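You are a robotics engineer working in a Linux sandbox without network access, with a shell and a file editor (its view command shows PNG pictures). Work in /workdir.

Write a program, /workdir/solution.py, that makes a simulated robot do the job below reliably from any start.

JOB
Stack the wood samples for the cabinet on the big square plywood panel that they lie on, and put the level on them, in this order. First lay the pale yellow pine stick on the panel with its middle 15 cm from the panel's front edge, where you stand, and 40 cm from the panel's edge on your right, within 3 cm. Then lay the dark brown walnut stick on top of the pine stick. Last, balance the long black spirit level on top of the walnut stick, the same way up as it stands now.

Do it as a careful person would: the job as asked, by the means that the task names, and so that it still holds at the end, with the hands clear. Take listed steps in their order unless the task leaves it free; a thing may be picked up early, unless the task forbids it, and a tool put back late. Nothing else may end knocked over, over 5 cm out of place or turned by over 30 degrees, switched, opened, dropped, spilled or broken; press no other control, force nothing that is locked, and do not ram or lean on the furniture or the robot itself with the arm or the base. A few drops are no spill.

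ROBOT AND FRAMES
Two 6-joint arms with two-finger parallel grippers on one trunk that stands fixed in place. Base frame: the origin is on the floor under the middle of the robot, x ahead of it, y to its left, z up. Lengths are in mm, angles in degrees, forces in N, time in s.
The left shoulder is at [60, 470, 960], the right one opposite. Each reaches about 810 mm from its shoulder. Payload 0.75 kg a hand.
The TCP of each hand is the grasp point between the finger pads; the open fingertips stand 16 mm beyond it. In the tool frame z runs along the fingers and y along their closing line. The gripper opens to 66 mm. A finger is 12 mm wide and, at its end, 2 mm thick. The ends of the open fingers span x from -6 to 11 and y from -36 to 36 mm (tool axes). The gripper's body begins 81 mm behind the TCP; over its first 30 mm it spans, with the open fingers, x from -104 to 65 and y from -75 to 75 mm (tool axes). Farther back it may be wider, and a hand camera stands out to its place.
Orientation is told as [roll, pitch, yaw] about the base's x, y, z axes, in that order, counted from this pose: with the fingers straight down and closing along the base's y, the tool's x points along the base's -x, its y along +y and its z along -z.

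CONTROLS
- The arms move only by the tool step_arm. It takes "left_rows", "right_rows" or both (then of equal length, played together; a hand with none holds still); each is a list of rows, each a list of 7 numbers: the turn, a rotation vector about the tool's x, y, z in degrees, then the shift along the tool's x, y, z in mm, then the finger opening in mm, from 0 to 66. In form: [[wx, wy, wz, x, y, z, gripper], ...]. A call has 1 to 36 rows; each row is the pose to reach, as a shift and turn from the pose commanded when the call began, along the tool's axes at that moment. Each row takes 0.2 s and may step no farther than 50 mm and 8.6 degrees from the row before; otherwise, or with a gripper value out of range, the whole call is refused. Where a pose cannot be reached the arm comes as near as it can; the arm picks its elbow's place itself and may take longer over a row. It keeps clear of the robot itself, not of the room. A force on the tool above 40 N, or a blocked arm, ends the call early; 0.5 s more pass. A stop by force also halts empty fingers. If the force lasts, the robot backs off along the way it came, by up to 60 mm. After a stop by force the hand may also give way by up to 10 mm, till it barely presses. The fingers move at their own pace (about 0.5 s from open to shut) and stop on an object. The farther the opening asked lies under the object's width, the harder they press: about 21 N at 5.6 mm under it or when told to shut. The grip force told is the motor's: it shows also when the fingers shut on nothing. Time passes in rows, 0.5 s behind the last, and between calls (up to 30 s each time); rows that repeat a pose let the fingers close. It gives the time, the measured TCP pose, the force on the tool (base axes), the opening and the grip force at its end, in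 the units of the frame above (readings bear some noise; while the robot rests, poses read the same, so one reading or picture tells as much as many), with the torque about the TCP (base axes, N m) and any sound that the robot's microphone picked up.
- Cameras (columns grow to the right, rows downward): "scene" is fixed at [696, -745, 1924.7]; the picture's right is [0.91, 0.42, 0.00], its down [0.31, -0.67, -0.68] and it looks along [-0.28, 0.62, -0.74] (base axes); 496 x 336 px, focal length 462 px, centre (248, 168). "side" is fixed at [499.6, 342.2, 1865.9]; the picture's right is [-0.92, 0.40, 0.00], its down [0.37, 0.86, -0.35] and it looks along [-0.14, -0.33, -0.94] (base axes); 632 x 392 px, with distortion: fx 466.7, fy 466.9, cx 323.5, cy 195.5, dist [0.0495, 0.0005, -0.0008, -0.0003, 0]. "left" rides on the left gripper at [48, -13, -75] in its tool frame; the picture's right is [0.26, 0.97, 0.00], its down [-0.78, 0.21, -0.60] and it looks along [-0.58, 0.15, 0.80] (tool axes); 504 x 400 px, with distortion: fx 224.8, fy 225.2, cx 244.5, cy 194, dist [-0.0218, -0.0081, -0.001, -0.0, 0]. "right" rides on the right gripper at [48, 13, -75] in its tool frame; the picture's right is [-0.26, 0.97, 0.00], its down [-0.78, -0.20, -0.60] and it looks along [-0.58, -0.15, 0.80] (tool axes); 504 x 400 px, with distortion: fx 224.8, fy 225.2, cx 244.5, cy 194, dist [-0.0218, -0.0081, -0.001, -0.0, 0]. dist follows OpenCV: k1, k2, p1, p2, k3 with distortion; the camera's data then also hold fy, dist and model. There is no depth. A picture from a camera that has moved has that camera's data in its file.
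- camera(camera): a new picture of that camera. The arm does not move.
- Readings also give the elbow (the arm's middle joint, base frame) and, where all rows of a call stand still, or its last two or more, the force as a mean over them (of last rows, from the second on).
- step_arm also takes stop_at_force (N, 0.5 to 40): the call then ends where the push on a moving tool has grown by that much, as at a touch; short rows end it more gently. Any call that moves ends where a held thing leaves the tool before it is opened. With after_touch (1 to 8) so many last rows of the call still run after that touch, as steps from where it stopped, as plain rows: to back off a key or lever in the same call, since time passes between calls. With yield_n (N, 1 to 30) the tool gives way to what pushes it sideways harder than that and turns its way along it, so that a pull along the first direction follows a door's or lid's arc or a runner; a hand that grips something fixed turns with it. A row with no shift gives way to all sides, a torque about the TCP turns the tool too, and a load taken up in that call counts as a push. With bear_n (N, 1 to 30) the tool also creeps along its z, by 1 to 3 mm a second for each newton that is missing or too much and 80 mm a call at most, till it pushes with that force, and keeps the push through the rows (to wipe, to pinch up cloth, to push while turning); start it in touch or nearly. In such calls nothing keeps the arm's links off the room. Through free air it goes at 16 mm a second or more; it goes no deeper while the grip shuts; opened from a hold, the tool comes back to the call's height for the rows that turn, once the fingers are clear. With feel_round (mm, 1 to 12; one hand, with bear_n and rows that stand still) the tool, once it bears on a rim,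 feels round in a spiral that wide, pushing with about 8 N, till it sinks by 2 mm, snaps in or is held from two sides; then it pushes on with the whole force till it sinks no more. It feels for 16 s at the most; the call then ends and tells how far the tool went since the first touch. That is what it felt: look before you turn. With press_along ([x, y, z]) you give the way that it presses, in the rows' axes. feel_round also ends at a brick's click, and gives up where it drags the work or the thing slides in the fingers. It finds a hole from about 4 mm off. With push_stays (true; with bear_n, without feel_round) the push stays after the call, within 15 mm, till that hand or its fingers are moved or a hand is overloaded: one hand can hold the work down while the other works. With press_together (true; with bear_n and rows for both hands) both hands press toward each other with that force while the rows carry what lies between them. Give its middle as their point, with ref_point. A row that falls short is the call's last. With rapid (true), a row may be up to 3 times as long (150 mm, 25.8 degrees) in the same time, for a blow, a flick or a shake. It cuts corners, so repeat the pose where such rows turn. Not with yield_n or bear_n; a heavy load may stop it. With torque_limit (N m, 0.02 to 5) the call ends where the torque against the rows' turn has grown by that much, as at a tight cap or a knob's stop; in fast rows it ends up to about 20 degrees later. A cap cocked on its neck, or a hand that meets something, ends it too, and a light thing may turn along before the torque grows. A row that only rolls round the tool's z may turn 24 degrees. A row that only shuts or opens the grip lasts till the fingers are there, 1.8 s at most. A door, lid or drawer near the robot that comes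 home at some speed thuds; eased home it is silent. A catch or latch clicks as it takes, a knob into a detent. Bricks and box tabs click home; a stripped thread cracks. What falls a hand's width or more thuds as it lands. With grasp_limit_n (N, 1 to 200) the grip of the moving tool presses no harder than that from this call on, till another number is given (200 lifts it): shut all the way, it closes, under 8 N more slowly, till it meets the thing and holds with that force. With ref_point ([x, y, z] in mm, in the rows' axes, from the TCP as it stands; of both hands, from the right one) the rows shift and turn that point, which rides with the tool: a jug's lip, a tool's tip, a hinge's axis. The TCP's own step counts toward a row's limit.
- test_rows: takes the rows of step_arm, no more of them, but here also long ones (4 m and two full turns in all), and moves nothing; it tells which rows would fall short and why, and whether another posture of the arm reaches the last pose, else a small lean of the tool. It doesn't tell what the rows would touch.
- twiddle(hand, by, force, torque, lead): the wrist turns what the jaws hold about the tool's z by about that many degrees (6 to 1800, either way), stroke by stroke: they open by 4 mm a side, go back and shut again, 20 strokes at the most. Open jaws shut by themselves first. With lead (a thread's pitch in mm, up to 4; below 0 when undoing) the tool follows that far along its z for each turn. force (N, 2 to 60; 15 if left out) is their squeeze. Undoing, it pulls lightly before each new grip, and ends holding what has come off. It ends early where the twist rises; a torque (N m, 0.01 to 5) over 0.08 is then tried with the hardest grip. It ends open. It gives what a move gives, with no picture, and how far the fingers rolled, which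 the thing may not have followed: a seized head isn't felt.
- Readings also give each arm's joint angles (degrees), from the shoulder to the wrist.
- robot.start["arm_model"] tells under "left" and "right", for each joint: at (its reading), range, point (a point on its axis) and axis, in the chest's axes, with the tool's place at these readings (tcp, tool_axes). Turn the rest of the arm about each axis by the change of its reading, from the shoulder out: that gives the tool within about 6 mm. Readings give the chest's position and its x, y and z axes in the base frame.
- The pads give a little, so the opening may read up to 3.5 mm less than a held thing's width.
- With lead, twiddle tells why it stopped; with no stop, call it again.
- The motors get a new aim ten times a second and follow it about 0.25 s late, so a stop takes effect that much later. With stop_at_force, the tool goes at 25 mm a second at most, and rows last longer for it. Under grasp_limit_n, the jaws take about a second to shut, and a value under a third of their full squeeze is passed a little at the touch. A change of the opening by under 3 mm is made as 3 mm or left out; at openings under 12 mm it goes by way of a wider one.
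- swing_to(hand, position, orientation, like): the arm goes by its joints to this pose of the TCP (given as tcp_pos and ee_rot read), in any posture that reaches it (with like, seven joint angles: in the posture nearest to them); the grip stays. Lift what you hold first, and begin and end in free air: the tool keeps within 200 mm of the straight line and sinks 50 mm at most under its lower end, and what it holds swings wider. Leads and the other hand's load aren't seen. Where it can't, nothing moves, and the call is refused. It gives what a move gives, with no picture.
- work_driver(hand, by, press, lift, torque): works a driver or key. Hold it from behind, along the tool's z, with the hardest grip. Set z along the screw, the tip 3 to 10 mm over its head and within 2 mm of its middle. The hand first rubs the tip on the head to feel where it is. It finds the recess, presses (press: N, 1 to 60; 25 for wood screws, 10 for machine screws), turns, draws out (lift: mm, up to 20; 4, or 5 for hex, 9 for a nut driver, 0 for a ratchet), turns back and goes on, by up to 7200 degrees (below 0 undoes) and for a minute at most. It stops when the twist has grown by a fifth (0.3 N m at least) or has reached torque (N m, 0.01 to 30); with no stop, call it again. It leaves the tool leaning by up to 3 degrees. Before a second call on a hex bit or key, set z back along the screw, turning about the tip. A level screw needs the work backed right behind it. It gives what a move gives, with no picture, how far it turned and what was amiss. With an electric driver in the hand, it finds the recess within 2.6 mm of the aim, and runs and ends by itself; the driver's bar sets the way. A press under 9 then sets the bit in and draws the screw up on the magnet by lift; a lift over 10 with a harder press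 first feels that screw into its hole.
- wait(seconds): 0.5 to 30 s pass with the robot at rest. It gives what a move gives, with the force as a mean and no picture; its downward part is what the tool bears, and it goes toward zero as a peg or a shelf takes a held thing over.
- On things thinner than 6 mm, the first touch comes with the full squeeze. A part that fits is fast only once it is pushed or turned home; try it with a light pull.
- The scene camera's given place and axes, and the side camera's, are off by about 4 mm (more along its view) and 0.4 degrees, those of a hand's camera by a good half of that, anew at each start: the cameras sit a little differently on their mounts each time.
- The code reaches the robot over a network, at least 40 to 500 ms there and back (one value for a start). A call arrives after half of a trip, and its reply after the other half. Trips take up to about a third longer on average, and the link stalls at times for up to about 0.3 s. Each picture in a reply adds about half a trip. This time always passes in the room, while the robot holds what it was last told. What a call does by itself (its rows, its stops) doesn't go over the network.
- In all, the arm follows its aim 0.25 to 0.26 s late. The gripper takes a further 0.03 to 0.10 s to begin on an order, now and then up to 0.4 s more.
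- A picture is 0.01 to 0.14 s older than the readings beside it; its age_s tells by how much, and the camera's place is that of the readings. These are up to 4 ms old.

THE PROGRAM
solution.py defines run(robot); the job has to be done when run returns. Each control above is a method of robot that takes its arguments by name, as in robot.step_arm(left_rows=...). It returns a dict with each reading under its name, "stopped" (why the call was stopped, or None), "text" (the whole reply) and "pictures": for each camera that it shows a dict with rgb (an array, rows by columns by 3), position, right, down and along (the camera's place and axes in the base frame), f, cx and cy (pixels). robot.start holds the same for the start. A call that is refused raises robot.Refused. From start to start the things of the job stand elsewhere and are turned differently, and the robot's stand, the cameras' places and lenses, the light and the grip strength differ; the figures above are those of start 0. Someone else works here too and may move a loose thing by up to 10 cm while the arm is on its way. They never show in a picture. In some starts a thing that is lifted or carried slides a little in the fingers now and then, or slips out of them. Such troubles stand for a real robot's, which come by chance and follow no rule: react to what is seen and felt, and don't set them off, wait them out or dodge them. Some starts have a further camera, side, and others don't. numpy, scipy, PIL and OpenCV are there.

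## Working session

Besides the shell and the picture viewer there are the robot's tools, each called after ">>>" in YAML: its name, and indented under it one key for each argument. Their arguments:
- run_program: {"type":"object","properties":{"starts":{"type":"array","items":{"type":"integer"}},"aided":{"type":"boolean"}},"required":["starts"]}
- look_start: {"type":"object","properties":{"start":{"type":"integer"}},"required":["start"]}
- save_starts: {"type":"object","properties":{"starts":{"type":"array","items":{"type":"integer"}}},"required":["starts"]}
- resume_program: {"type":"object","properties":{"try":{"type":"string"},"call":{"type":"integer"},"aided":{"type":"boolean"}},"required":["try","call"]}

Start 0 reads:
time_s: 0.0
left_tcp_pos: [305.5, 180.1, 1129.8]
left_ee_rot: [0.5, 0.4, 0.0]
left_ft_force: [0.4, -1.4, 0.8]
left_torque: [0.0, -0.04, -0.01]
left_width: 66.1
left_grasp_force: 0.0
left_joint angles: [49.7, 6.3, 0.0, 68.6, 0.0, 105.7, 49.7]
left_elbow: [119.9, 400.0, 1252.0]
right_tcp_pos: [285.7, -52.1, 1128.6]
right_ee_rot: [-0.6, 0.3, 0.1]
right_ft_force: [0.2, -1.3, -1.6]
right_torque: [0.06, -0.04, 0.01]
right_width: 66.1
right_grasp_force: 0.0
right_joint angles: [61.6, 35.5, 0.0, 22.6, 0.0, 122.6, 61.5]
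right_elbow: [166.2, -274.2, 1170.0]
chest position: [-0.0, -0.0, 960.1]
chest axes: [[1.0, 0.0, 0.0], [0.0, 1.0, 0.0], [0.0, 0.0, 1.0]]
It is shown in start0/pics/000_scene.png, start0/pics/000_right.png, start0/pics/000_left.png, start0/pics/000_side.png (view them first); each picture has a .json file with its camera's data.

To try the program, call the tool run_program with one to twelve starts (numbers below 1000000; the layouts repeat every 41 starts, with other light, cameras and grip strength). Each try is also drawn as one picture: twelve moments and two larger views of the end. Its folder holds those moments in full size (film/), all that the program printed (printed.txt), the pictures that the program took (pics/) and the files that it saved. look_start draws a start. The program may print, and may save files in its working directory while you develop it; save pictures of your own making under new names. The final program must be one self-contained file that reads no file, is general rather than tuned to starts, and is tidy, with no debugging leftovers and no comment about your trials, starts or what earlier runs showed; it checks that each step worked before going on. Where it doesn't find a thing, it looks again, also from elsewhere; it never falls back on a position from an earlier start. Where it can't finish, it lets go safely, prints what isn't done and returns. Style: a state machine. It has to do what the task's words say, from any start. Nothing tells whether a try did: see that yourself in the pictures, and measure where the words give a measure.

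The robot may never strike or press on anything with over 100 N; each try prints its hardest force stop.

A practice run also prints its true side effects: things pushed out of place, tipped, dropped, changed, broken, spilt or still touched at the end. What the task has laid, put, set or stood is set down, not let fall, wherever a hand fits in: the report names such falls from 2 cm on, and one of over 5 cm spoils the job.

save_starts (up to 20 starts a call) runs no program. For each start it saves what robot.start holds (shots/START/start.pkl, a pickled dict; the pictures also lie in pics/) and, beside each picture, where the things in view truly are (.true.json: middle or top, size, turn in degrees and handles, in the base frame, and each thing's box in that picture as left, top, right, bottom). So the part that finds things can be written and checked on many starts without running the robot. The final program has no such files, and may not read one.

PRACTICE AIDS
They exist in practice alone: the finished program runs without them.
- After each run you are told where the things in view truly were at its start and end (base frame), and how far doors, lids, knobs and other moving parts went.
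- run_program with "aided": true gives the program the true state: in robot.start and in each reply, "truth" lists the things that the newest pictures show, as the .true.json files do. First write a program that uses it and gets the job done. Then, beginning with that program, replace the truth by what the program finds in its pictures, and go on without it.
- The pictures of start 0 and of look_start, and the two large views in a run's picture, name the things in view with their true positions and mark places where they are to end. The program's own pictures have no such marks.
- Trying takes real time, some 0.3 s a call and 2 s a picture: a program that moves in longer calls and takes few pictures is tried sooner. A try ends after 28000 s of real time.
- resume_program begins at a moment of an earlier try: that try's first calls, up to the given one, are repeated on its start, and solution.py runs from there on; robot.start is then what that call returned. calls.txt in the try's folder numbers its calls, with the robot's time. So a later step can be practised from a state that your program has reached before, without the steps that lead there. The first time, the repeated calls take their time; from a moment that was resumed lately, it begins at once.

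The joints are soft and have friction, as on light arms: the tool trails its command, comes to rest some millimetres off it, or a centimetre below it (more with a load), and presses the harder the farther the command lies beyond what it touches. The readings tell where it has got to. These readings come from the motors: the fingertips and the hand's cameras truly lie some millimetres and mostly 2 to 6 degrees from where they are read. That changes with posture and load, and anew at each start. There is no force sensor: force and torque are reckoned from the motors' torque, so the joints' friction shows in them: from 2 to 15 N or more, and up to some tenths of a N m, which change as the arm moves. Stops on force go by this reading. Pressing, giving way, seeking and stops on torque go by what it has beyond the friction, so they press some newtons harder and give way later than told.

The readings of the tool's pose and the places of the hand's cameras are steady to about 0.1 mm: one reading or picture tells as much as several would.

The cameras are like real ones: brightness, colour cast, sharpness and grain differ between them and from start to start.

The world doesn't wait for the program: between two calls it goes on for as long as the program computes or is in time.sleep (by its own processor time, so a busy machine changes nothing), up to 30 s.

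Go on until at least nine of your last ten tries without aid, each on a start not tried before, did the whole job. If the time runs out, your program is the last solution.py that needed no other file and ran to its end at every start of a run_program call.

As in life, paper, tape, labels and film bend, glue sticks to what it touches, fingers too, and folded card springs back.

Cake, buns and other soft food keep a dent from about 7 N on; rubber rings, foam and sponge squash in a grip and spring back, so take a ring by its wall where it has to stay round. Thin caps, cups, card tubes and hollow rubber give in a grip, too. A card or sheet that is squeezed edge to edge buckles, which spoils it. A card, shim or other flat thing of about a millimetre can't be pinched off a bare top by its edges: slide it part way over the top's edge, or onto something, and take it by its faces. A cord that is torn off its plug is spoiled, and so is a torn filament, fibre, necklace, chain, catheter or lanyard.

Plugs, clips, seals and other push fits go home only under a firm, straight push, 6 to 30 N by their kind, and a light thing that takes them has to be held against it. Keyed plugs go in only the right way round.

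```bash
cd /workdir; ls -laR . | head -50; cat start0/pics/*.json; nproc; python3 -V; python3 -c "import cv2, scipy, numpy; print(cv2.__version__, scipy.__version__, numpy.__version__)"
```

```text
.:
total 16
drwxr-xr-x  4 agent agent 4096 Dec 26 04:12 .
drwxr-xr-x 22 root  root  4096 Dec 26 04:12 ..
drwxr-xr-x  2 agent agent 4096 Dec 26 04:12 pics
drwxr-xr-x  3 agent agent 4096 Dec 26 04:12 start0

./pics:
total 8
drwxr-xr-x 2 agent agent 4096 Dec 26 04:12 .
drwxr-xr-x 4 agent agent 4096 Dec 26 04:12 ..

./start0:
total 12
drwxr-xr-x 3 agent agent 4096 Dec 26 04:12 .
drwxr-xr-x 4 agent agent 4096 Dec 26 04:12 ..
drwxr-xr-x 2 agent agent 4096 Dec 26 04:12 pics

./start0/pics:
total 1068
drwxr-xr-x 2 agent agent   4096 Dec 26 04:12 .
drwxr-xr-x 3 agent agent   4096 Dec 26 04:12 ..
-rw-r--r-- 1 agent agent    273 Jan  1  1970 000_left.json
-rw-r--r-- 1 agent agent 249782 Jan  1  1970 000_left.png
-rw-r--r-- 1 agent agent    275 Jan  1  1970 000_right.json
-rw-r--r-- 1 agent agent 262720 Jan  1  1970 000_right.png
-rw-r--r-- 1 agent agent    196 Jan  1  1970 000_scene.json
-rw-r--r-- 1 agent agent 258498 Jan  1  1970 000_scene.png
-rw-r--r-- 1 agent agent    275 Jan  1  1970 000_side.json
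-rw-r--r-- 1 agent agent 287114 Jan  1  1970 000_side.png
{"position": [258.5, 167.7, 1205.8], "right": [-0.2552, 0.9668, 0.0078], "down": [0.7799, 0.2011, 0.5926], "along": [0.5714, 0.1574, -0.8054], "f": 224.8, "cx": 244.5, "cy": 194.0, "fy": 225.2, "dist": [-0.0218, -0.0081, -0.001, -0.0, 0], "model": "radial", "age_s": 0.043}{"position": [238.5, -39.0, 1204.0], "right": [0.2553, 0.9668, -0.0137], "down": [0.7795, -0.1973, 0.5946], "along": [0.5721, -0.1625, -0.8039], "f": 224.8, "cx": 244.5, "cy": 194.0, "fy": 225.2, "dist": [-0.0218, -0.0081, -0.001, -0.0, 0], "model": "radial", "age_s": 0.035}{"position": [696.0, -745.0, 1924.7], "right": [0.9076, 0.4198, 0.0], "down": [0.3087, -0.6673, -0.6778], "along": [-0.2846, 0.6152, -0.7352], "f": 461.6, "cx": 248.0, "cy": 168.0, "age_s": 0.038}{"position": [499.6, 342.2, 1865.9], "right": [-0.9169, 0.3991, 0.0], "down": [0.3732, 0.8573, -0.3545], "along": [-0.1415, -0.3251, -0.9351], "f": 466.7, "cx": 323.5, "cy": 195.5, "fy": 466.9, "dist": [0.0495, 0.0005, -0.0008, -0.0003, 0], "model": "radial", "age_s": 0.021}2
Python 3.13.15
4.12.0 1.16.1 2.3.5
```

View /workdir/start0/pics/000_scene.png

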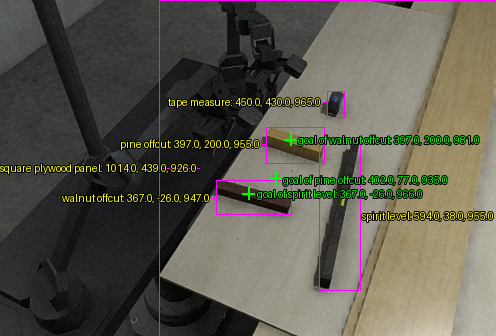

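View /workdir/start0/pics/000_side.png

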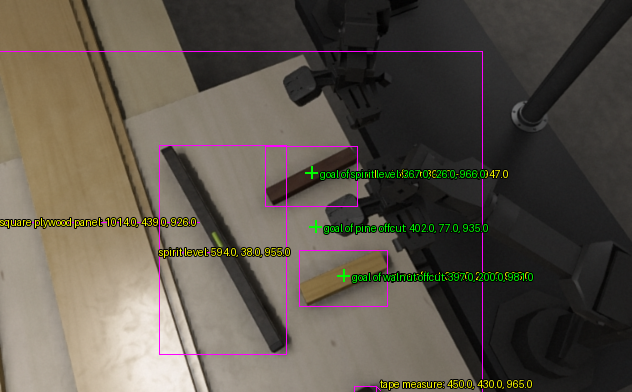

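View /workdir/start0/pics/000_left.png

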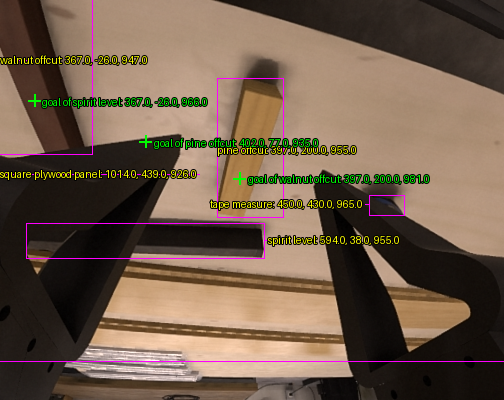

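View /workdir/start0/pics/000_right.png

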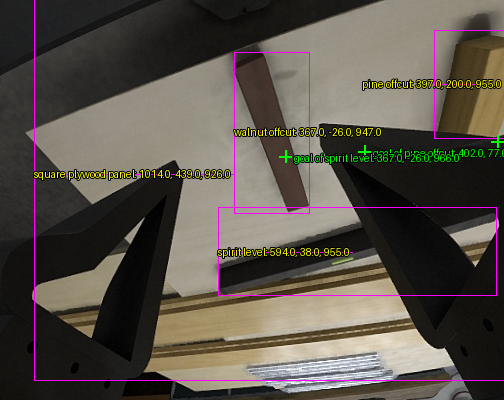

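>>> save_starts:
  starts: [0,1,2,3,4,5,6,7,8,9,10,11,12,13,14,15,16,17,18,19]

```text
shots/0: start.pkl, pics/000_scene.true.json, pics/000_right.true.json, pics/000_left.true.json, pics/000_side.true.json
shots/1: start.pkl, pics/000_scene.true.json, pics/000_right.true.json, pics/000_left.true.json, pics/000_side.true.json
shots/2: start.pkl, pics/000_scene.true.json, pics/000_right.true.json, pics/000_left.true.json, pics/000_side.true.json
shots/3: start.pkl, pics/000_scene.true.json, pics/000_right.true.json, pics/000_left.true.json, pics/000_side.true.json
shots/4: start.pkl, pics/000_scene.true.json, pics/000_right.true.json, pics/000_left.true.json, pics/000_side.true.json
shots/5: start.pkl, pics/000_scene.true.json, pics/000_right.true.json, pics/000_left.true.json, pics/000_side.true.json
shots/6: start.pkl, pics/000_scene.true.json, pics/000_right.true.json, pics/000_left.true.json, pics/000_side.true.json
shots/7: start.pkl, pics/000_scene.true.json, pics/000_right.true.json, pics/000_left.true.json, pics/000_side.true.json
shots/8: start.pkl, pics/000_scene.true.json, pics/000_right.true.json, pics/000_left.true.json, pics/000_side.true.json
shots/9: start.pkl, pics/000_scene.true.json, pics/000_right.true.json, pics/000_left.true.json, pics/000_side.true.json
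shots/10: start.pkl, pics/000_scene.true.json, pics/000_right.true.json, pics/000_left.true.json, pics/000_side.true.json
shots/11: start.pkl, pics/000_scene.true.json, pics/000_right.true.json, pics/000_left.true.json, pics/000_side.true.json
shots/12: start.pkl, pics/000_scene.true.json, pics/000_right.true.json, pics/000_left.true.json, pics/000_side.true.json
shots/13: start.pkl, pics/000_scene.true.json, pics/000_right.true.json, pics/000_left.true.json, pics/000_side.true.json
shots/14: start.pkl, pics/000_scene.true.json, pics/000_right.true.json, pics/000_left.true.json, pics/000_side.true.json
shots/15: start.pkl, pics/000_scene.true.json, pics/000_right.true.json, pics/000_left.true.json, pics/000_side.true.json
shots/16: start.pkl, pics/000_scene.true.json, pics/000_right.true.json, pics/000_left.true.json, pics/000_side.true.json
shots/17: start.pkl, pics/000_scene.true.json, pics/000_right.true.json, pics/000_left.true.json, pics/000_side.true.json
shots/18: start.pkl, pics/000_scene.true.json, pics/000_right.true.json, pics/000_left.true.json, pics/000_side.true.json
shots/19: start.pkl, pics/000_scene.true.json, pics/000_right.true.json, pics/000_left.true.json, pics/000_side.true.json
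```

```bash
cd /workdir; ls shots/0 shots/0/pics; for c in scene side left right; do cat shots/0/pics/000_$c.true.json; echo; done; python3 -c "
import pickle
d=pickle.load(open('shots/0/start.pkl','rb'))
for k,v in d.items():
    if k=='pictures':
        for c,p in v.items(): print(c,{a:(b if a!='rgb' else b.shape) for a,b in p.items()})
    else: print(k,repr(v))
"
```

```text
shots/0:
pics
start.pkl

shots/0/pics:
000_left.json
000_left.png
000_left.true.json
000_right.json
000_right.png
000_right.true.json
000_scene.json
000_scene.png
000_scene.true.json
000_side.json
000_side.png
000_side.true.json
{"time_s": 0.0, "things": [{"name": "pine offcut", "centre": [397.0, 200.0, 955.0], "size": [39.0, 170.0, 46.0], "yaw": -90.0, "tilt": 0, "foot_top_z": [932.0, 978.0], "box": [266, 127, 324, 163]}, {"name": "square plywood panel", "centre": [1014.0, 439.0, 926.0], "size": [1525.0, 1525.0, 12.0], "yaw": -89.0, "tilt": 0, "foot_top_z": [920.0, 932.0], "box": [159, 0, 496, 336]}, {"name": "walnut offcut", "centre": [367.0, -26.0, 947.0], "size": [204.0, 32.0, 31.0], "yaw": -175.0, "tilt": 0, "foot_top_z": [932.0, 963.0], "box": [216, 180, 291, 214]}, {"name": "spirit level", "centre": [594.0, 38.0, 955.0], "size": [472.0, 24.0, 46.0], "yaw": -82.0, "tilt": 0, "foot_top_z": [932.0, 978.0], "box": [319, 139, 360, 290]}, {"name": "tape measure", "centre": [450.0, 430.0, 965.0], "size": [72.0, 32.0, 67.0], "yaw": -90.0, "tilt": 1, "foot_top_z": [932.0, 999.0], "box": [327, 91, 344, 117]}]}
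{"time_s": 0.0, "things": [{"name": "pine offcut", "centre": [397.0, 200.0, 955.0], "size": [39.0, 170.0, 46.0], "yaw": -90.0, "tilt": 0, "foot_top_z": [932.0, 978.0], "box": [299, 250, 387, 306]}, {"name": "square plywood panel", "centre": [1014.0, 439.0, 926.0], "size": [1525.0, 1525.0, 12.0], "yaw": -89.0, "tilt": 0, "foot_top_z": [920.0, 932.0], "box": [-6, 51, 482, 399]}, {"name": "walnut offcut", "centre": [367.0, -26.0, 947.0], "size": [204.0, 32.0, 31.0], "yaw": -175.0, "tilt": 0, "foot_top_z": [932.0, 963.0], "box": [265, 146, 357, 206]}, {"name": "spirit level", "centre": [594.0, 38.0, 955.0], "size": [472.0, 24.0, 46.0], "yaw": -82.0, "tilt": 0, "foot_top_z": [932.0, 978.0], "box": [159, 145, 286, 354]}, {"name": "tape measure", "centre": [450.0, 430.0, 965.0], "size": [72.0, 32.0, 67.0], "yaw": -90.0, "tilt": 1, "foot_top_z": [932.0, 999.0], "box": [354, 386, 376, 394]}]}
{"time_s": 0.0, "things": [{"name": "pine offcut", "centre": [397.0, 200.0, 955.0], "size": [39.0, 170.0, 46.0], "yaw": -90.0, "tilt": 0, "foot_top_z": [932.0, 978.0], "box": [217, 78, 283, 217]}, {"name": "square plywood panel", "centre": [1014.0, 439.0, 926.0], "size": [1525.0, 1525.0, 12.0], "yaw": -89.0, "tilt": 0, "foot_top_z": [920.0, 932.0], "box": [-29, -15, 518, 361]}, {"name": "walnut offcut", "centre": [367.0, -26.0, 947.0], "size": [204.0, 32.0, 31.0], "yaw": -175.0, "tilt": 0, "foot_top_z": [932.0, 963.0], "box": [-39, -35, 92, 154]}, {"name": "spirit level", "centre": [594.0, 38.0, 955.0], "size": [472.0, 24.0, 46.0], "yaw": -82.0, "tilt": 0, "foot_top_z": [932.0, 978.0], "box": [26, 223, 264, 258]}, {"name": "tape measure", "centre": [450.0, 430.0, 965.0], "size": [72.0, 32.0, 67.0], "yaw": -90.0, "tilt": 1, "foot_top_z": [932.0, 999.0], "box": [369, 195, 404, 215]}]}
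{"time_s": 0.0, "things": [{"name": "pine offcut", "centre": [397.0, 200.0, 955.0], "size": [39.0, 170.0, 46.0], "yaw": -90.0, "tilt": 0, "foot_top_z": [932.0, 978.0], "box": [434, 30, 530, 138]}, {"name": "square plywood panel", "centre": [1014.0, 439.0, 926.0], "size": [1525.0, 1525.0, 12.0], "yaw": -89.0, "tilt": 0, "foot_top_z": [920.0, 932.0], "box": [34, -28, 516, 380]}, {"name": "walnut offcut", "centre": [367.0, -26.0, 947.0], "size": [204.0, 32.0, 31.0], "yaw": -175.0, "tilt": 0, "foot_top_z": [932.0, 963.0], "box": [234, 52, 309, 213]}, {"name": "spirit level", "centre": [594.0, 38.0, 955.0], "size": [472.0, 24.0, 46.0], "yaw": -82.0, "tilt": 0, "foot_top_z": [932.0, 978.0], "box": [218, 207, 496, 295]}, {"name": "tape measure", "centre": [450.0, 430.0, 965.0], "size": [72.0, 32.0, 67.0], "yaw": -90.0, "tilt": 1, "foot_top_z": [932.0, 999.0]}]}
stopped None
text 'time_s: 0.0\nleft_tcp_pos: [305.5, 180.1, 1129.8]\nleft_ee_rot: [0.5, 0.4, 0.0]\nleft_ft_force: [0.4, -1.4, 0.8]\nleft_torque: [0.0, -0.04, -0.01]\nleft_width: 66.1\nleft_grasp_force: 0.0\nleft_joint angles: [49.7, 6.3, 0.0, 68.6, 0.0, 105.7, 49.7]\nleft_elbow: [119.9, 400.0, 1252.0]\nright_tcp_pos: [285.7, -52.1, 1128.6]\nright_ee_rot: [-0.6, 0.3, 0.1]\nright_ft_force: [0.2, -1.3, -1.6]\nright_torque: [0.06, -0.04, 0.01]\nright_width: 66.1\nright_grasp_force: 0.0\nright_joint angles: [61.6, 35.5, 0.0, 22.6, 0.0, 122.6, 61.5]\nright_elbow: [166.2, -274.2, 1170.0]\nchest position: [-0.0, -0.0, 960.1]\nchest axes: [[1.0, 0.0, 0.0], [0.0, 1.0, 0.0], [0.0, 0.0, 1.0]]'
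time_s 0.0
left_tcp_pos [305.5, 180.1, 1129.8]
left_ee_rot [0.5, 0.4, 0.0]
left_ft_force [0.4, -1.4, 0.8]
left_torque [0.0, -0.04, -0.01]
left_width 66.1
left_grasp_force 0.0
left_joint angles [49.7, 6.3, 0.0, 68.6, 0.0, 105.7, 49.7]
left_elbow [119.9, 400.0, 1252.0]
right_tcp_pos [285.7, -52.1, 1128.6]
right_ee_rot [-0.6, 0.3, 0.1]
right_ft_force [0.2, -1.3, -1.6]
right_torque [0.06, -0.04, 0.01]
right_width 66.1
right_grasp_force 0.0
right_joint angles [61.6, 35.5, 0.0, 22.6, 0.0, 122.6, 61.5]
right_elbow [166.2, -274.2, 1170.0]
chest position [-0.0, -0.0, 960.1]
chest axes [[1.0, 0.0, 0.0], [0.0, 1.0, 0.0], [0.0, 0.0, 1.0]]
scene {'position': array([ 696. , -745. , 1924.7]), 'right': array([0.9076, 0.4198, 0.    ]), 'down': array([ 0.3087, -0.6673, -0.6778]), 'along': array([-0.2846,  0.6152, -0.7352]), 'f': 461.6, 'cx': 248.0, 'cy': 168.0, 'age_s': 0.038, 'rgb': (336, 496, 3)}
right {'position': array([ 238.5,  -39. , 1204. ]), 'right': array([ 0.2553,  0.9668, -0.0137]), 'down': array([ 0.7795, -0.1973,  0.5946]), 'along': array([ 0.5721, -0.1625, -0.8039]), 'f': 224.8, 'cx': 244.5, 'cy': 194.0, 'fy': 225.2, 'dist': array([-0.0218, -0.0081, -0.001 , -0.    ,  0.    ]), 'model': 'radial', 'age_s': 0.035, 'rgb': (400, 504, 3)}
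left {'position': array([ 258.5,  167.7, 1205.8]), 'right': array([-0.2552,  0.9668,  0.0078]), 'down': array([0.7799, 0.2011, 0.5926]), 'along': array([ 0.5714,  0.1574, -0.8054]), 'f': 224.8, 'cx': 244.5, 'cy': 194.0, 'fy': 225.2, 'dist': array([-0.0218, -0.0081, -0.001 , -0.    ,  0.    ]), 'model': 'radial', 'age_s': 0.043, 'rgb': (400, 504, 3)}
side {'position': array([ 499.6,  342.2, 1865.9]), 'right': array([-0.9169,  0.3991,  0.    ]), 'down': array([ 0.3732,  0.8573, -0.3545]), 'along': array([-0.1415, -0.3251, -0.9351]), 'f': 466.7, 'cx': 323.5, 'cy': 195.5, 'fy': 466.9, 'dist': array([ 0.0495,  0.0005, -0.0008, -0.0003,  0.    ]), 'model': 'radial', 'age_s': 0.021, 'rgb': (392, 632, 3)}
arm_model {'left': {'at': [49.73, 6.34, 0.0, 68.58, 0.02, 105.7, 49.7], 'range': [[-175.0, 175.0], [-104.0, 70.0], [0.0, 0.0], [2.0, 178.0], [-175.0, 175.0], [-105.0, 126.0], [-175.0, 175.0]], 'point': [[60.0, 470.0, -48.0], [60.0, 470.0, 0.0], [60.0, 470.0, 0.0], [119.7, 399.6, 291.6], [244.5, 252.2, 343.6], [306.9, 178.6, 369.7], [306.2, 179.4, 264.9]], 'axis': [[0.0, 0.0, -1.0], [0.763, 0.6464, 0.0], [0.0, 0.0, 0.0], [0.763, 0.6464, 0.0], [-0.6242, 0.7367, -0.2602], [0.763, 0.6463, -0.0004], [0.0073, -0.008, 0.9999]], 'slides': [False, False, False, False, False, False, False], 'tcp': [305.5, 180.2, 169.9], 'tool_axes': [[-1.0, -0.0002, 0.0065], [-0.0001, 1.0, 0.008], [-0.0065, 0.008, -0.9999]]}, 'right': {'at': [61.63, 35.49, 0.0, 22.62, 0.02, 122.62, 61.48], 'range': [[-175.0, 175.0], [-104.0, 70.0], [0.0, 0.0], [2.0, 178.0], [-175.0, 175.0], [-105.0, 126.0], [-175.0, 175.0]], 'point': [[60.0, -470.0, -48.1], [60.0, -470.0, 0.0], [60.0, -470.0, 0.0], [165.8, -274.1, 209.7], [246.5, -124.7, 315.3], [286.9, -50.0, 368.2], [286.2, -51.1, 263.4]], 'axis': [[0.0, 0.0, 1.0], [-0.8799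, 0.4752, 0.0], [0.0, 0.0, 0.0], [-0.8799, 0.4752, 0.0], [0.4035, 0.7471, 0.5282], [-0.8799, 0.4751, 0.0002], [-0.0063, -0.0112, -0.9999]], 'slides': [False, False, False, False, False, False, False], 'tcp': [285.7, -52.2, 168.4], 'tool_axes': [[-1.0, -0.0018, 0.0055], [-0.0019, 0.9999, -0.0112], [-0.0055, -0.0112, -0.9999]]}}
```

>>> save_starts:
  starts: [20,21,22,23,24,25,26,27,28,29]

```text
shots/20: start.pkl, pics/000_scene.true.json, pics/000_right.true.json, pics/000_left.true.json, pics/000_side.true.json
shots/21: start.pkl, pics/000_scene.true.json, pics/000_right.true.json, pics/000_left.true.json, pics/000_side.true.json
shots/22: start.pkl, pics/000_scene.true.json, pics/000_right.true.json, pics/000_left.true.json, pics/000_side.true.json
shots/23: start.pkl, pics/000_scene.true.json, pics/000_right.true.json, pics/000_left.true.json, pics/000_side.true.json
shots/24: start.pkl, pics/000_scene.true.json, pics/000_right.true.json, pics/000_left.true.json, pics/000_side.true.json
shots/25: start.pkl, pics/000_scene.true.json, pics/000_right.true.json, pics/000_left.true.json, pics/000_side.true.json
shots/26: start.pkl, pics/000_scene.true.json, pics/000_right.true.json, pics/000_left.true.json, pics/000_side.true.json
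shots/27: start.pkl, pics/000_scene.true.json, pics/000_right.true.json, pics/000_left.true.json, pics/000_side.true.json
shots/28: start.pkl, pics/000_scene.true.json, pics/000_right.true.json, pics/000_left.true.json, pics/000_side.true.json
shots/29: start.pkl, pics/000_scene.true.json, pics/000_right.true.json, pics/000_left.true.json, pics/000_side.true.json
```

```bash
cd /workdir; cat > dump.py <<'E'
import pickle, json, glob, sys, os
import numpy as np
for s in sorted(int(x) for x in os.listdir('shots')):
    d=pickle.load(open(f'shots/{s}/start.pkl','rb'))
    th={}
    for f in glob.glob(f'shots/{s}/pics/*.true.json'):
        for t in json.load(open(f))['things']: th[t['name']]=t
    print('== start',s, list(d['pictures']), 'L',d['left_tcp_pos'],d['left_ee_rot'],'R',d['right_tcp_pos'],d['right_ee_rot'],'chest',d['chest position'], 'sh', d['arm_model']['left']['point'][1])
    print('   scene',d['pictures']['scene']['position'],d['pictures']['scene']['along'],d['pictures']['scene']['f'],d['pictures']['scene']['rgb'].shape, 'hand', d['pictures']['left']['rgb'].shape,d['pictures']['left']['f'])
    for n in sorted(th):
        t=th[n]; print('   ',n,t['centre'],t['size'],t['yaw'],t['tilt'],t['foot_top_z'])
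E
python3 dump.py | head -130
```

```text
== start 0 ['scene', 'right', 'left', 'side'] L [305.5, 180.1, 1129.8] [0.5, 0.4, 0.0] R [285.7, -52.1, 1128.6] [-0.6, 0.3, 0.1] chest [-0.0, -0.0, 960.1] sh [60.0, 470.0, 0.0]
   scene [ 696.  -745.  1924.7] [-0.2846  0.6152 -0.7352] 461.6 (336, 496, 3) hand (400, 504, 3) 224.8
    pine offcut [397.0, 200.0, 955.0] [39.0, 170.0, 46.0] -90.0 0 [932.0, 978.0]
    spirit level [594.0, 38.0, 955.0] [472.0, 24.0, 46.0] -82.0 0 [932.0, 978.0]
    square plywood panel [1014.0, 439.0, 926.0] [1525.0, 1525.0, 12.0] -89.0 0 [920.0, 932.0]
    tape measure [450.0, 430.0, 965.0] [72.0, 32.0, 67.0] -90.0 1 [932.0, 999.0]
    walnut offcut [367.0, -26.0, 947.0] [204.0, 32.0, 31.0] -175.0 0 [932.0, 963.0]
== start 1 ['scene', 'right', 'left', 'side'] L [277.4, 85.7, 1128.8] [0.6, 0.3, 0.0] R [257.1, -134.5, 1129.8] [-0.5, 0.3, 0.1] chest [-0.2, -0.0, 960.0] sh [60.0, 470.0, 0.0]
   scene [ 633.6  574.8 2075.8] [-0.2665 -0.4829 -0.8341] 461.6 (336, 496, 3) hand (400, 504, 3) 224.8
    pine offcut [356.0, 210.0, 955.0] [39.0, 170.0, 46.0] -90.0 0 [932.0, 978.0]
    spirit level [521.0, -123.0, 955.0] [472.0, 24.0, 46.0] 98.0 0 [932.0, 978.0]
    square plywood panel [1014.0, 339.0, 926.0] [1525.0, 1525.0, 12.0] -89.0 0 [920.0, 932.0]
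    tape measure [450.0, 330.0, 965.0] [72.0, 32.0, 67.0] -90.0 1 [932.0, 999.0]
    walnut offcut [380.0, -168.0, 947.0] [204.0, 32.0, 31.0] -124.0 0 [932.0, 963.0]
== start 2 ['scene', 'right', 'left', 'side'] L [265.7, 642.3, 1122.7] [-0.9, 1.2, 0.1] R [271.7, -101.6, 1129.2] [-0.6, 0.4, 0.0] chest [0.1, 0.1, 960.0] sh [60.0, 470.0, 0.0]
   scene [1093.5  592.1 2210.5] [-0.4367 -0.4326 -0.7887] 461.6 (336, 496, 3) hand (400, 504, 3) 224.8
    pine offcut [551.0, 207.0, 955.0] [39.0, 170.0, 46.0] -90.0 0 [932.0, 978.0]
    spirit level [626.0, -91.0, 955.0] [472.0, 24.0, 46.0] 82.0 0 [932.0, 978.0]
    square plywood panel [1064.0, 289.0, 926.0] [1525.0, 1525.0, 12.0] -89.0 0 [920.0, 932.0]
    walnut offcut [468.0, -207.0, 947.0] [204.0, 32.0, 31.0] 158.0 0 [932.0, 963.0]
== start 3 ['scene', 'right', 'left', 'side'] L [283.0, 65.0, 1128.2] [0.7, 0.3, -0.1] R [296.3, -194.4, 1130.0] [-0.4, 0.4, 0.0] chest [-0.1, -0.1, 960.0] sh [60.0, 470.0, 0.0]
   scene [ 741.8  297.8 1775.7] [-0.3711 -0.3939 -0.8409] 337.6 (336, 496, 3) hand (400, 504, 3) 224.8
    pine offcut [413.0, 81.0, 955.0] [39.0, 170.0, 46.0] -90.0 0 [932.0, 978.0]
    spirit level [550.0, 67.0, 955.0] [472.0, 24.0, 46.0] -97.0 0 [932.0, 978.0]
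    square plywood panel [1014.0, 339.0, 926.0] [1525.0, 1525.0, 12.0] -89.0 0 [920.0, 932.0]
    tape measure [450.0, 330.0, 965.0] [72.0, 32.0, 67.0] -90.0 1 [932.0, 999.0]
    walnut offcut [390.0, -252.0, 947.0] [204.0, 32.0, 31.0] -60.0 0 [932.0, 963.0]
== start 4 ['scene', 'right', 'left', 'side'] L [285.4, 210.3, 1161.7] [0.5, 0.3, -0.1] R [272.1, -100.5, 1129.0] [-0.5, 0.3, 0.0] chest [-0.3, -0.0, 960.1] sh [60.0, 470.0, 0.0]
   scene [ 770.7 -565.8 1621.6] [-0.4518  0.5756 -0.6816] 333.7 (336, 496, 3) hand (400, 504, 3) 224.8
    pine offcut [366.0, 268.0, 955.0] [39.0, 170.0, 46.0] -90.0 0 [932.0, 978.0]
    spirit level [561.0, -84.0, 955.0] [472.0, 24.0, 46.0] 95.0 0 [932.0, 978.0]
    square plywood panel [1014.0, 389.0, 926.0] [1525.0, 1525.0, 12.0] -89.0 0 [920.0, 932.0]
    tape measure [450.0, 380.0, 965.0] [72.0, 32.0, 67.0] -90.0 1 [932.0, 999.0]
    walnut offcut [366.0, -68.0, 947.0] [204.0, 32.0, 31.0] 55.0 0 [932.0, 963.0]
== start 5 ['scene', 'right', 'left', 'side'] L [278.3, 83.2, 1128.8] [0.6, 0.3, -0.1] R [270.9, -104.7, 1129.0] [-0.6, 0.3, 0.0] chest [-0.0, -0.1, 960.0] sh [60.0, 470.0, 0.0]
   scene [ 532.6 -784.1 1960.9] [-0.1892  0.6105 -0.7691] 461.6 (336, 496, 3) hand (400, 504, 3) 224.8
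    pine offcut [424.0, 113.0, 955.0] [39.0, 170.0, 46.0] -90.0 0 [932.0, 978.0]
    spirit level [550.0, -20.0, 955.0] [472.0, 24.0, 46.0] -90.0 0 [932.0, 978.0]
    square plywood panel [1014.0, 339.0, 926.0] [1525.0, 1525.0, 12.0] -89.0 0 [920.0, 932.0]
    tape measure [450.0, 330.0, 965.0] [72.0, 32.0, 67.0] -90.0 1 [932.0, 999.0]
    walnut offcut [324.0, -111.0, 947.0] [204.0, 32.0, 31.0] 134.0 0 [932.0, 963.0]
== start 6 ['scene', 'right', 'left', 'side'] L [262.9, 646.6, 1121.7] [-0.9, 1.3, 0.1] R [268.2, -110.3, 1129.8] [-0.5, 0.3, 0.1] chest [-0.2, -0.1, 959.9] sh [60.0, 470.0, 0.0]
   scene [ 776.  -437.1 1826.1] [-0.4036  0.4387 -0.8029] 338.5 (336, 496, 3) hand (400, 504, 3) 224.8
    pine offcut [529.0, 195.0, 955.0] [39.0, 170.0, 46.0] -90.0 0 [932.0, 978.0]
    spirit level [553.0, 23.0, 955.0] [472.0, 24.0, 46.0] -169.0 0 [932.0, 978.0]
    square plywood panel [1114.0, 339.0, 926.0] [1525.0, 1525.0, 12.0] -89.0 0 [920.0, 932.0]
    walnut offcut [490.0, -250.0, 947.0] [204.0, 32.0, 31.0] 164.0 0 [932.0, 963.0]
== start 7 ['scene', 'right', 'left', 'side'] L [283.5, 618.8, 1120.7] [-0.8, 1.4, 0.1] R [291.0, -201.7, 1130.0] [-0.4, 0.3, 0.1] chest [0.1, 0.1, 959.9] sh [60.0, 470.0, 0.0]
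   scene [ 556.7  955.  1686.2] [-0.1757 -0.766  -0.6183] 427.5 (336, 496, 3) hand (400, 504, 3) 224.8
    pine offcut [447.0, 77.0, 955.0] [39.0, 170.0, 46.0] -90.0 0 [932.0, 978.0]
    spirit level [665.0, -146.0, 955.0] [472.0, 24.0, 46.0] -92.0 0 [932.0, 978.0]
    square plywood panel [1114.0, 239.0, 926.0] [1525.0, 1525.0, 12.0] -89.0 0 [920.0, 932.0]
    walnut offcut [497.0, -191.0, 947.0] [204.0, 32.0, 31.0] -165.0 0 [932.0, 963.0]
== start 8 ['scene', 'right', 'left', 'side'] L [313.4, 165.7, 1129.6] [0.5, 0.4, -0.1] R [269.9, -106.9, 1129.3] [-0.5, 0.2, 0.0] chest [0.1, -0.1, 960.1] sh [60.0, 470.0, 0.0]
   scene [ 808.  -501.8 2059.2] [-0.2947  0.4418 -0.8473] 461.6 (336, 496, 3) hand (400, 504, 3) 224.8
    pine offcut [495.0, 142.0, 955.0] [39.0, 170.0, 46.0] -90.0 0 [932.0, 978.0]
    spirit level [687.0, 176.0, 955.0] [472.0, 24.0, 46.0] 77.0 0 [932.0, 978.0]
    square plywood panel [1114.0, 439.0, 926.0] [1525.0, 1525.0, 12.0] -89.0 0 [920.0, 932.0]
    tape measure [550.0, 430.0, 965.0] [72.0, 32.0, 67.0] -90.0 1 [932.0, 999.0]
    walnut offcut [461.0, -108.0, 947.0] [204.0, 32.0, 31.0] -32.0 0 [932.0, 963.0]
== start 9 ['scene', 'right', 'left', 'side'] L [275.9, 90.7, 1128.8] [0.6, 0.3, 0.0] R [268.8, -109.3, 1128.9] [-0.6, 0.3, 0.0] chest [0.1, 0.1, 960.0] sh [60.0, 470.0, 0.0]
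   scene [1012.2  -67.8 1524.9] [-0.8073  0.0936 -0.5827] 461.6 (336, 496, 3) hand (400, 504, 3) 224.8
    pine offcut [365.0, 150.0, 955.0] [39.0, 170.0, 46.0] -90.0 0 [932.0, 978.0]
    spirit level [540.0, -2.0, 955.0] [472.0, 24.0, 46.0] 90.0 0 [932.0, 978.0]
    square plywood panel [1014.0, 339.0, 926.0] [1525.0, 1525.0, 12.0] -89.0 0 [920.0, 932.0]
    tape measure [450.0, 330.0, 965.0] [72.0, 32.0, 67.0] -90.0 1 [932.0, 999.0]
    walnut offcut [389.0, -164.0, 947.0] [204.0, 32.0, 31.0] -37.0 0 [932.0, 963.0]
== start 10 ['scene', 'right', 'left', 'side'] L [273.2, 98.7, 1129.1] [0.6, 0.4, -0.1] R [276.2, -89.4, 1129.2] [-0.7, 0.3, 0.2] chest [-0.0, -0.0, 959.8] sh [60.0, 470.0, 0.0]
   scene [ 688.1 -573.3 1624.3] [-0.3598  0.6453 -0.6739] 356.7 (336, 496, 3) hand (400, 504, 3) 224.8
    pine offcut [371.0, 258.0, 955.0] [39.0, 170.0, 46.0] -90.0 0 [932.0, 978.0]
    spirit level [576.0, 7.0, 955.0] [472.0, 24.0, 46.0] 101.0 0 [932.0, 978.0]
    square plywood panel [1014.0, 339.0, 926.0] [1525.0, 1525.0, 12.0] -89.0 0 [920.0, 932.0]
    tape measure [450.0, 330.0, 965.0] [72.0, 32.0, 67.0] -90.0 1 [932.0, 999.0]
    walnut offcut [343.0, -215.0, 947.0] [204.0, 32.0, 31.0] 54.0 0 [932.0, 963.0]
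== start 11 ['scene', 'right', 'left', 'side'] L [273.8, 97.3, 1128.6] [0.7, 0.4, 0.0] R [274.6, -93.3, 1128.7] [-0.6, 0.4, 0.0] chest [-0.2, 0.0, 959.9] sh [60.0, 470.0, 0.0]
   scene [ 573.3 -625.2 1653. ] [-0.2137  0.677  -0.7043] 372.5 (336, 496, 3) hand (400, 504, 3) 224.8
    pine offcut [339.0, 157.0, 955.0] [39.0, 170.0, 46.0] -90.0 0 [932.0, 978.0]
    spirit level [595.0, -36.0, 955.0] [472.0, 24.0, 46.0] 94.0 0 [932.0, 978.0]
    square plywood panel [1014.0, 339.0, 926.0] [1525.0, 1525.0, 12.0] -89.0 0 [920.0, 932.0]
    tape measure [450.0, 330.0, 965.0] [72.0, 32.0, 67.0] -90.0 1 [932.0, 999.0]
    walnut offcut [408.0, -144.0, 947.0] [204.0, 32.0, 31.0] 74.0 0 [932.0, 963.0]
== start 12 ['scene', 'right', 'left', 'side'] L [261.7, 126.0, 1128.8] [0.6, 0.3, -0.1] R [258.3, -132.5, 1130.2] [-0.4, 0.2, 0.0] chest [-0.1, -0.2, 959.9] sh [60.0, 470.0, 0.0]
   scene [1066.7 -415.5 1531.5] [-0.6814  0.4305 -0.5919] 357.7 (336, 496, 3) hand (400, 504, 3) 224.8
    pine offcut [377.0, 141.0, 955.0] [39.0, 170.0, 46.0] -90.0 0 [932.0, 978.0]
    spirit level [650.0, -44.0, 955.0] [472.0, 24.0, 46.0] -107.0 0 [932.0, 978.0]
    square plywood panel [1064.0, 389.0, 926.0] [1525.0, 1525.0, 12.0] -89.0 0 [920.0, 932.0]
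    tape measure [500.0, 380.0, 965.0] [72.0, 32.0, 67.0] -90.0 1 [932.0, 999.0]
    walnut offcut [486.0, -173.0, 947.0] [204.0, 32.0, 31.0] 64.0 0 [932.0, 963.0]
== start 13 ['scene', 'right', 'left', 'side'] L [253.3, 657.1, 1121.8] [-1.0, 1.2, 0.0] R [274.6, -93.6, 1129.6] [-0.5, 0.3, 0.0] chest [-0.1, -0.0, 959.9] sh [60.0, 470.0, 0.0]
   scene [ 968.2  462.5 1845.2] [-0.5941 -0.2258 -0.772 ] 429.3 (336, 496, 3) hand (400, 504, 3) 224.8
    pine offcut [517.0, 104.0, 955.0] [39.0, 170.0, 46.0] -90.0 0 [932.0, 978.0]
    spirit level [487.0, 38.0, 955.0] [472.0, 24.0, 46.0] 5.0 0 [932.0, 978.0]
    square plywood panel [1064.0, 389.0, 926.0] [1525.0, 1525.0, 12.0] -89.0 0 [920.0, 932.0]
    tape measure [500.0, 380.0, 965.0] [72.0, 32.0, 67.0] -90.0 1 [932.0, 999.0]
    walnut offcut [533.0, -104.0, 947.0] [204.0, 32.0, 31.0] 143.0 0 [932.0, 963.0]
== start 14 ['scene', 'right', 'left', 'side'] L [270.5, 105.4, 1129.0] [0.6, 0.3, -0.1] R [266.0, -115.6, 1129.4] [-0.5, 0.3, 0.0] chest [-0.1, 0.1, 959.9] sh [60.0, 470.0, 0.0]
   scene [ 723.8 -852.9 1855.3] [-0.2915  0.6791 -0.6737] 461.6 (336, 496, 3) hand (400, 504, 3) 224.8
    pine offcut [356.0, 131.0, 955.0] [39.0, 170.0, 46.0] -90.0 0 [932.0, 978.0]
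    spirit level [582.0, -12.0, 955.0] [472.0, 24.0, 46.0] -79.0 0 [932.0, 978.0]
    square plywood panel [1014.0, 339.0, 926.0] [1525.0, 1525.0, 12.0] -89.0 0 [920.0, 932.0]
    tape measure [450.0, 330.0, 965.0] [72.0, 32.0, 67.0] -90.0 1 [932.0, 999.0]
    walnut offcut [463.0, -145.0, 947.0] [204.0, 32.0, 31.0] 103.0 0 [932.0, 963.0]
== start 15 ['scene', 'right', 'left', 'side'] L [371.1, 663.8, 1118.3] [-1.1, 1.7, 0.1] R [278.8, -218.6, 1130.2] [-0.4, 0.3, 0.0] chest [-0.0, 0.1, 960.2] sh [60.0, 470.0, 0.0]
   scene [ 771.3  611.6 1937.5] [-0.3455 -0.4164 -0.841 ] 407.7 (336, 496, 3) hand (400, 504, 3) 224.8
    pine offcut [502.0, 102.0, 955.0] [39.0, 170.0, 46.0] -90.0 0 [932.0, 978.0]
    spirit level [532.0, -190.0, 955.0] [472.0, 24.0, 46.0] 87.0 0 [932.0, 978.0]
    square plywood panel [1114.0, 239.0, 926.0] [1525.0, 1525.0, 12.0] -89.0 0 [920.0, 932.0]
    walnut offcut [594.0, -257.0, 947.0] [204.0, 32.0, 31.0] 93.0 0 [932.0, 963.0]
== start 16 ['scene', 'right', 'left', 'side'] L [261.0, 647.6, 1123.4] [-1.1, 1.2, 0.0] R [270.3, -104.3, 1129.6] [-0.5, 0.3, 0.1] chest [0.0, 0.1, 959.8] sh [60.0, 470.0, 0.0]
   scene [ 287.6 -408.6 1832.3] [ 0.2139  0.5069 -0.8351] 357.8 (336, 496, 3) hand (400, 504, 3) 224.8
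    pine offcut [574.0, 220.0, 955.0] [39.0, 170.0, 46.0] -90.0 0 [932.0, 978.0]
    spirit level [576.0, -25.0, 955.0] [472.0, 24.0, 46.0] 145.0 0 [932.0, 978.0]
    square plywood panel [1114.0, 339.0, 926.0] [1525.0, 1525.0, 12.0] -89.0 0 [920.0, 932.0]
    walnut offcut [490.0, -233.0, 947.0] [204.0, 32.0, 31.0] 6.0 0 [932.0, 963.0]
== start 17 ['scene', 'right', 'left', 'side'] L [288.4, 45.3, 1116.4] [1.9, 0.9, 0.0] R [257.2, -134.4, 1159.7] [-0.6, 0.3, 0.1] chest [-0.0, -0.1, 960.0] sh [60.0, 470.0, 0.0]
   scene [ 925.6 -383.  1719.6] [-0.5009  0.3606 -0.7868] 312.9 (336, 496, 3) hand (400, 504, 3) 224.8
    pine offcut [390.0, 37.0, 955.0] [39.0, 170.0, 46.0] -90.0 0 [932.0, 978.0]
    spirit level [649.0, -155.0, 955.0] [472.0, 24.0, 46.0] 94.0 0 [932.0, 978.0]
    square plywood panel [1064.0, 289.0, 926.0] [1525.0, 1525.0, 12.0] -89.0 0 [920.0, 932.0]
    tape measure [500.0, 280.0, 965.0] [72.0, 32.0, 67.0] -90.0 1 [932.0, 999.0]
    walnut offcut [538.0, -193.0, 947.0] [204.0, 32.0, 31.0] 80.0 0 [932.0, 963.0]
== start 18 ['scene', 'right', 'left', 'side'] L [304.0, 182.8, 1129.3] [0.6, 0.4, 0.0] R [282.2, -67.9, 1128.0] [-0.7, 0.4, 0.1] chest [-0.1, 0.1, 959.8] sh [60.0, 470.0, 0.0]
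   scene [1006.4  610.4 1854.8] [-0.5223 -0.5027 -0.6889] 461.6 (336, 496, 3) hand (400, 504, 3) 224.8
    pine offcut [509.0, 258.0, 955.0] [39.0, 170.0, 46.0] -90.0 0 [932.0, 978.0]
    spirit level [517.0, -49.0, 955.0] [472.0, 24.0, 46.0] -89.0 0 [932.0, 978.0]
    square plywood panel [1014.0, 339.0, 926.0] [1525.0, 1525.0, 12.0] -89.0 0 [920.0, 932.0]
    tape measure [450.0, 330.0, 965.0] [72.0, 32.0, 67.0] -90.0 1 [932.0, 999.0]
    walnut offcut [359.0, -87.0, 947.0] [204.0, 32.0, 31.0] -61.0 0 [932.0, 963.0]
== start 19 ['scene', 'right', 'left', 'side'] L [276.7, 88.3, 1128.4] [0.7, 0.3, -0.1] R [309.0, -172.8, 1129.6] [-0.4, 0.4, 0.0] chest [-0.1, 0.0, 960.1] sh [60.0, 470.0, 0.0]
   scene [ 807.5 -460.1 1665.9] [-0.4548  0.5077 -0.7317] 369.1 (336, 496, 3) hand (400, 504, 3) 224.8
```

```bash
cd /workdir; cat > dump2.py <<'E'
import pickle, json, glob, sys, os
import numpy as np
for s in sorted(int(x) for x in os.listdir('shots')):
    if s<int(sys.argv[1]): continue
    d=pickle.load(open(f'shots/{s}/start.pkl','rb'))
    th={}
    for f in glob.glob(f'shots/{s}/pics/*.true.json'):
        for t in json.load(open(f))['things']: th[t['name']]=t
    g=lambda n:(tuple(int(v) for v in th[n]['centre'][:2])+(int(th[n]['yaw']),)) if n in th else None
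    print(s, 'side' in d['pictures'], 'P',g('pine offcut'),'W',g('walnut offcut'),'L',g('spirit level'),'pan',g('square plywood panel'),'tape',g('tape measure'), [n for n in th if n not in('pine offcut','walnut offcut','spirit level','square plywood panel','tape measure')], th['pine offcut']['foot_top_z'], [int(v) for v in d['left_tcp_pos']],[int(v) for v in d['right_tcp_pos']])
E
python3 dump2.py 19
cat > mont.py <<'E'
import sys, cv2, numpy as np
cam=sys.argv[1]; ss=[int(x) for x in sys.argv[3:]]
ims=[]
for s in ss:
    im=cv2.imread(f'shots/{s}/pics/000_{cam}.png')
    im=cv2.resize(im,(496,int(496*im.shape[0]/im.shape[1])))
    cv2.putText(im,str(s),(5,20),0,0.7,(0,0,255),2); ims.append(im)
while len(ims)%4: ims.append(np.zeros_like(ims[0]))
cv2.imwrite(sys.argv[2],np.vstack([np.hstack(ims[i:i+4]) for i in range(0,len(ims),4)]))
E
mkdir -p v; python3 mont.py scene v/a.png $(seq 0 15); python3 mont.py scene v/b.png $(seq 16 29)
```

```text
19 True P (413, 123, -90) W (506, -209, 88) L (621, 76, -100) pan (1064, 389, -89) tape (500, 380, -90) [] [932.0, 978.0] [276, 88, 1128] [309, -172, 1129]
20 True P (458, 251, -90) W (425, -57, -126) L (612, 2, -89) pan (1064, 339, -89) tape (500, 330, -90) [] [932.0, 978.0] [296, 195, 1130] [280, -75, 1128]
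21 True P (496, 251, -90) W (414, -255, 81) L (514, -58, -91) pan (1014, 339, -89) tape (450, 330, -90) [] [932.0, 978.0] [263, 646, 1145] [270, -103, 1128]
22 True P (351, 169, -90) W (394, -75, -35) L (591, 79, -76) pan (1014, 389, -89) tape (450, 380, -90) [] [932.0, 978.0] [263, 121, 1129] [281, -74, 1128]
23 True P (479, 109, -90) W (550, -182, 136) L (699, -116, 100) pan (1114, 239, -89) tape (550, 230, -90) [] [932.0, 978.0] [278, 82, 1128] [299, -190, 1129]
24 True P (462, 93, -90) W (577, -265, 25) L (506, -64, -24) pan (1064, 289, -89) tape (500, 280, -90) [] [932.0, 978.0] [396, 470, 1124] [258, -130, 1129]
25 True P (321, 44, -90) W (372, -189, 4) L (580, -57, 100) pan (1014, 289, -89) tape (450, 280, -90) [] [932.0, 978.0] [284, 59, 1127] [286, -208, 1130]
26 True P (322, -146, -90) W (411, -642, -76) L (538, -479, -88) pan (1014, -61, -89) tape (450, -70, -90) [] [932.0, 978.0] [300, 470, 1157] [277, -392, 1152]
27 True P (391, 67, -90) W (332, -175, -78) L (572, 16, 97) pan (1014, 289, -89) tape (450, 280, -90) [] [932.0, 978.0] [285, 54, 1128] [292, -201, 1130]
28 True P (364, 154, -90) W (473, -56, -163) L (638, -9, -93) pan (1064, 389, -89) tape (500, 380, -90) [] [932.0, 978.0] [270, 107, 1129] [277, -85, 1128]
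29 True P (510, 149, -90) W (454, -248, 177) L (474, -46, -2) pan (1064, 339, -89) tape (500, 330, -90) [] [932.0, 978.0] [277, 85, 1128] [257, -133, 1130]
```

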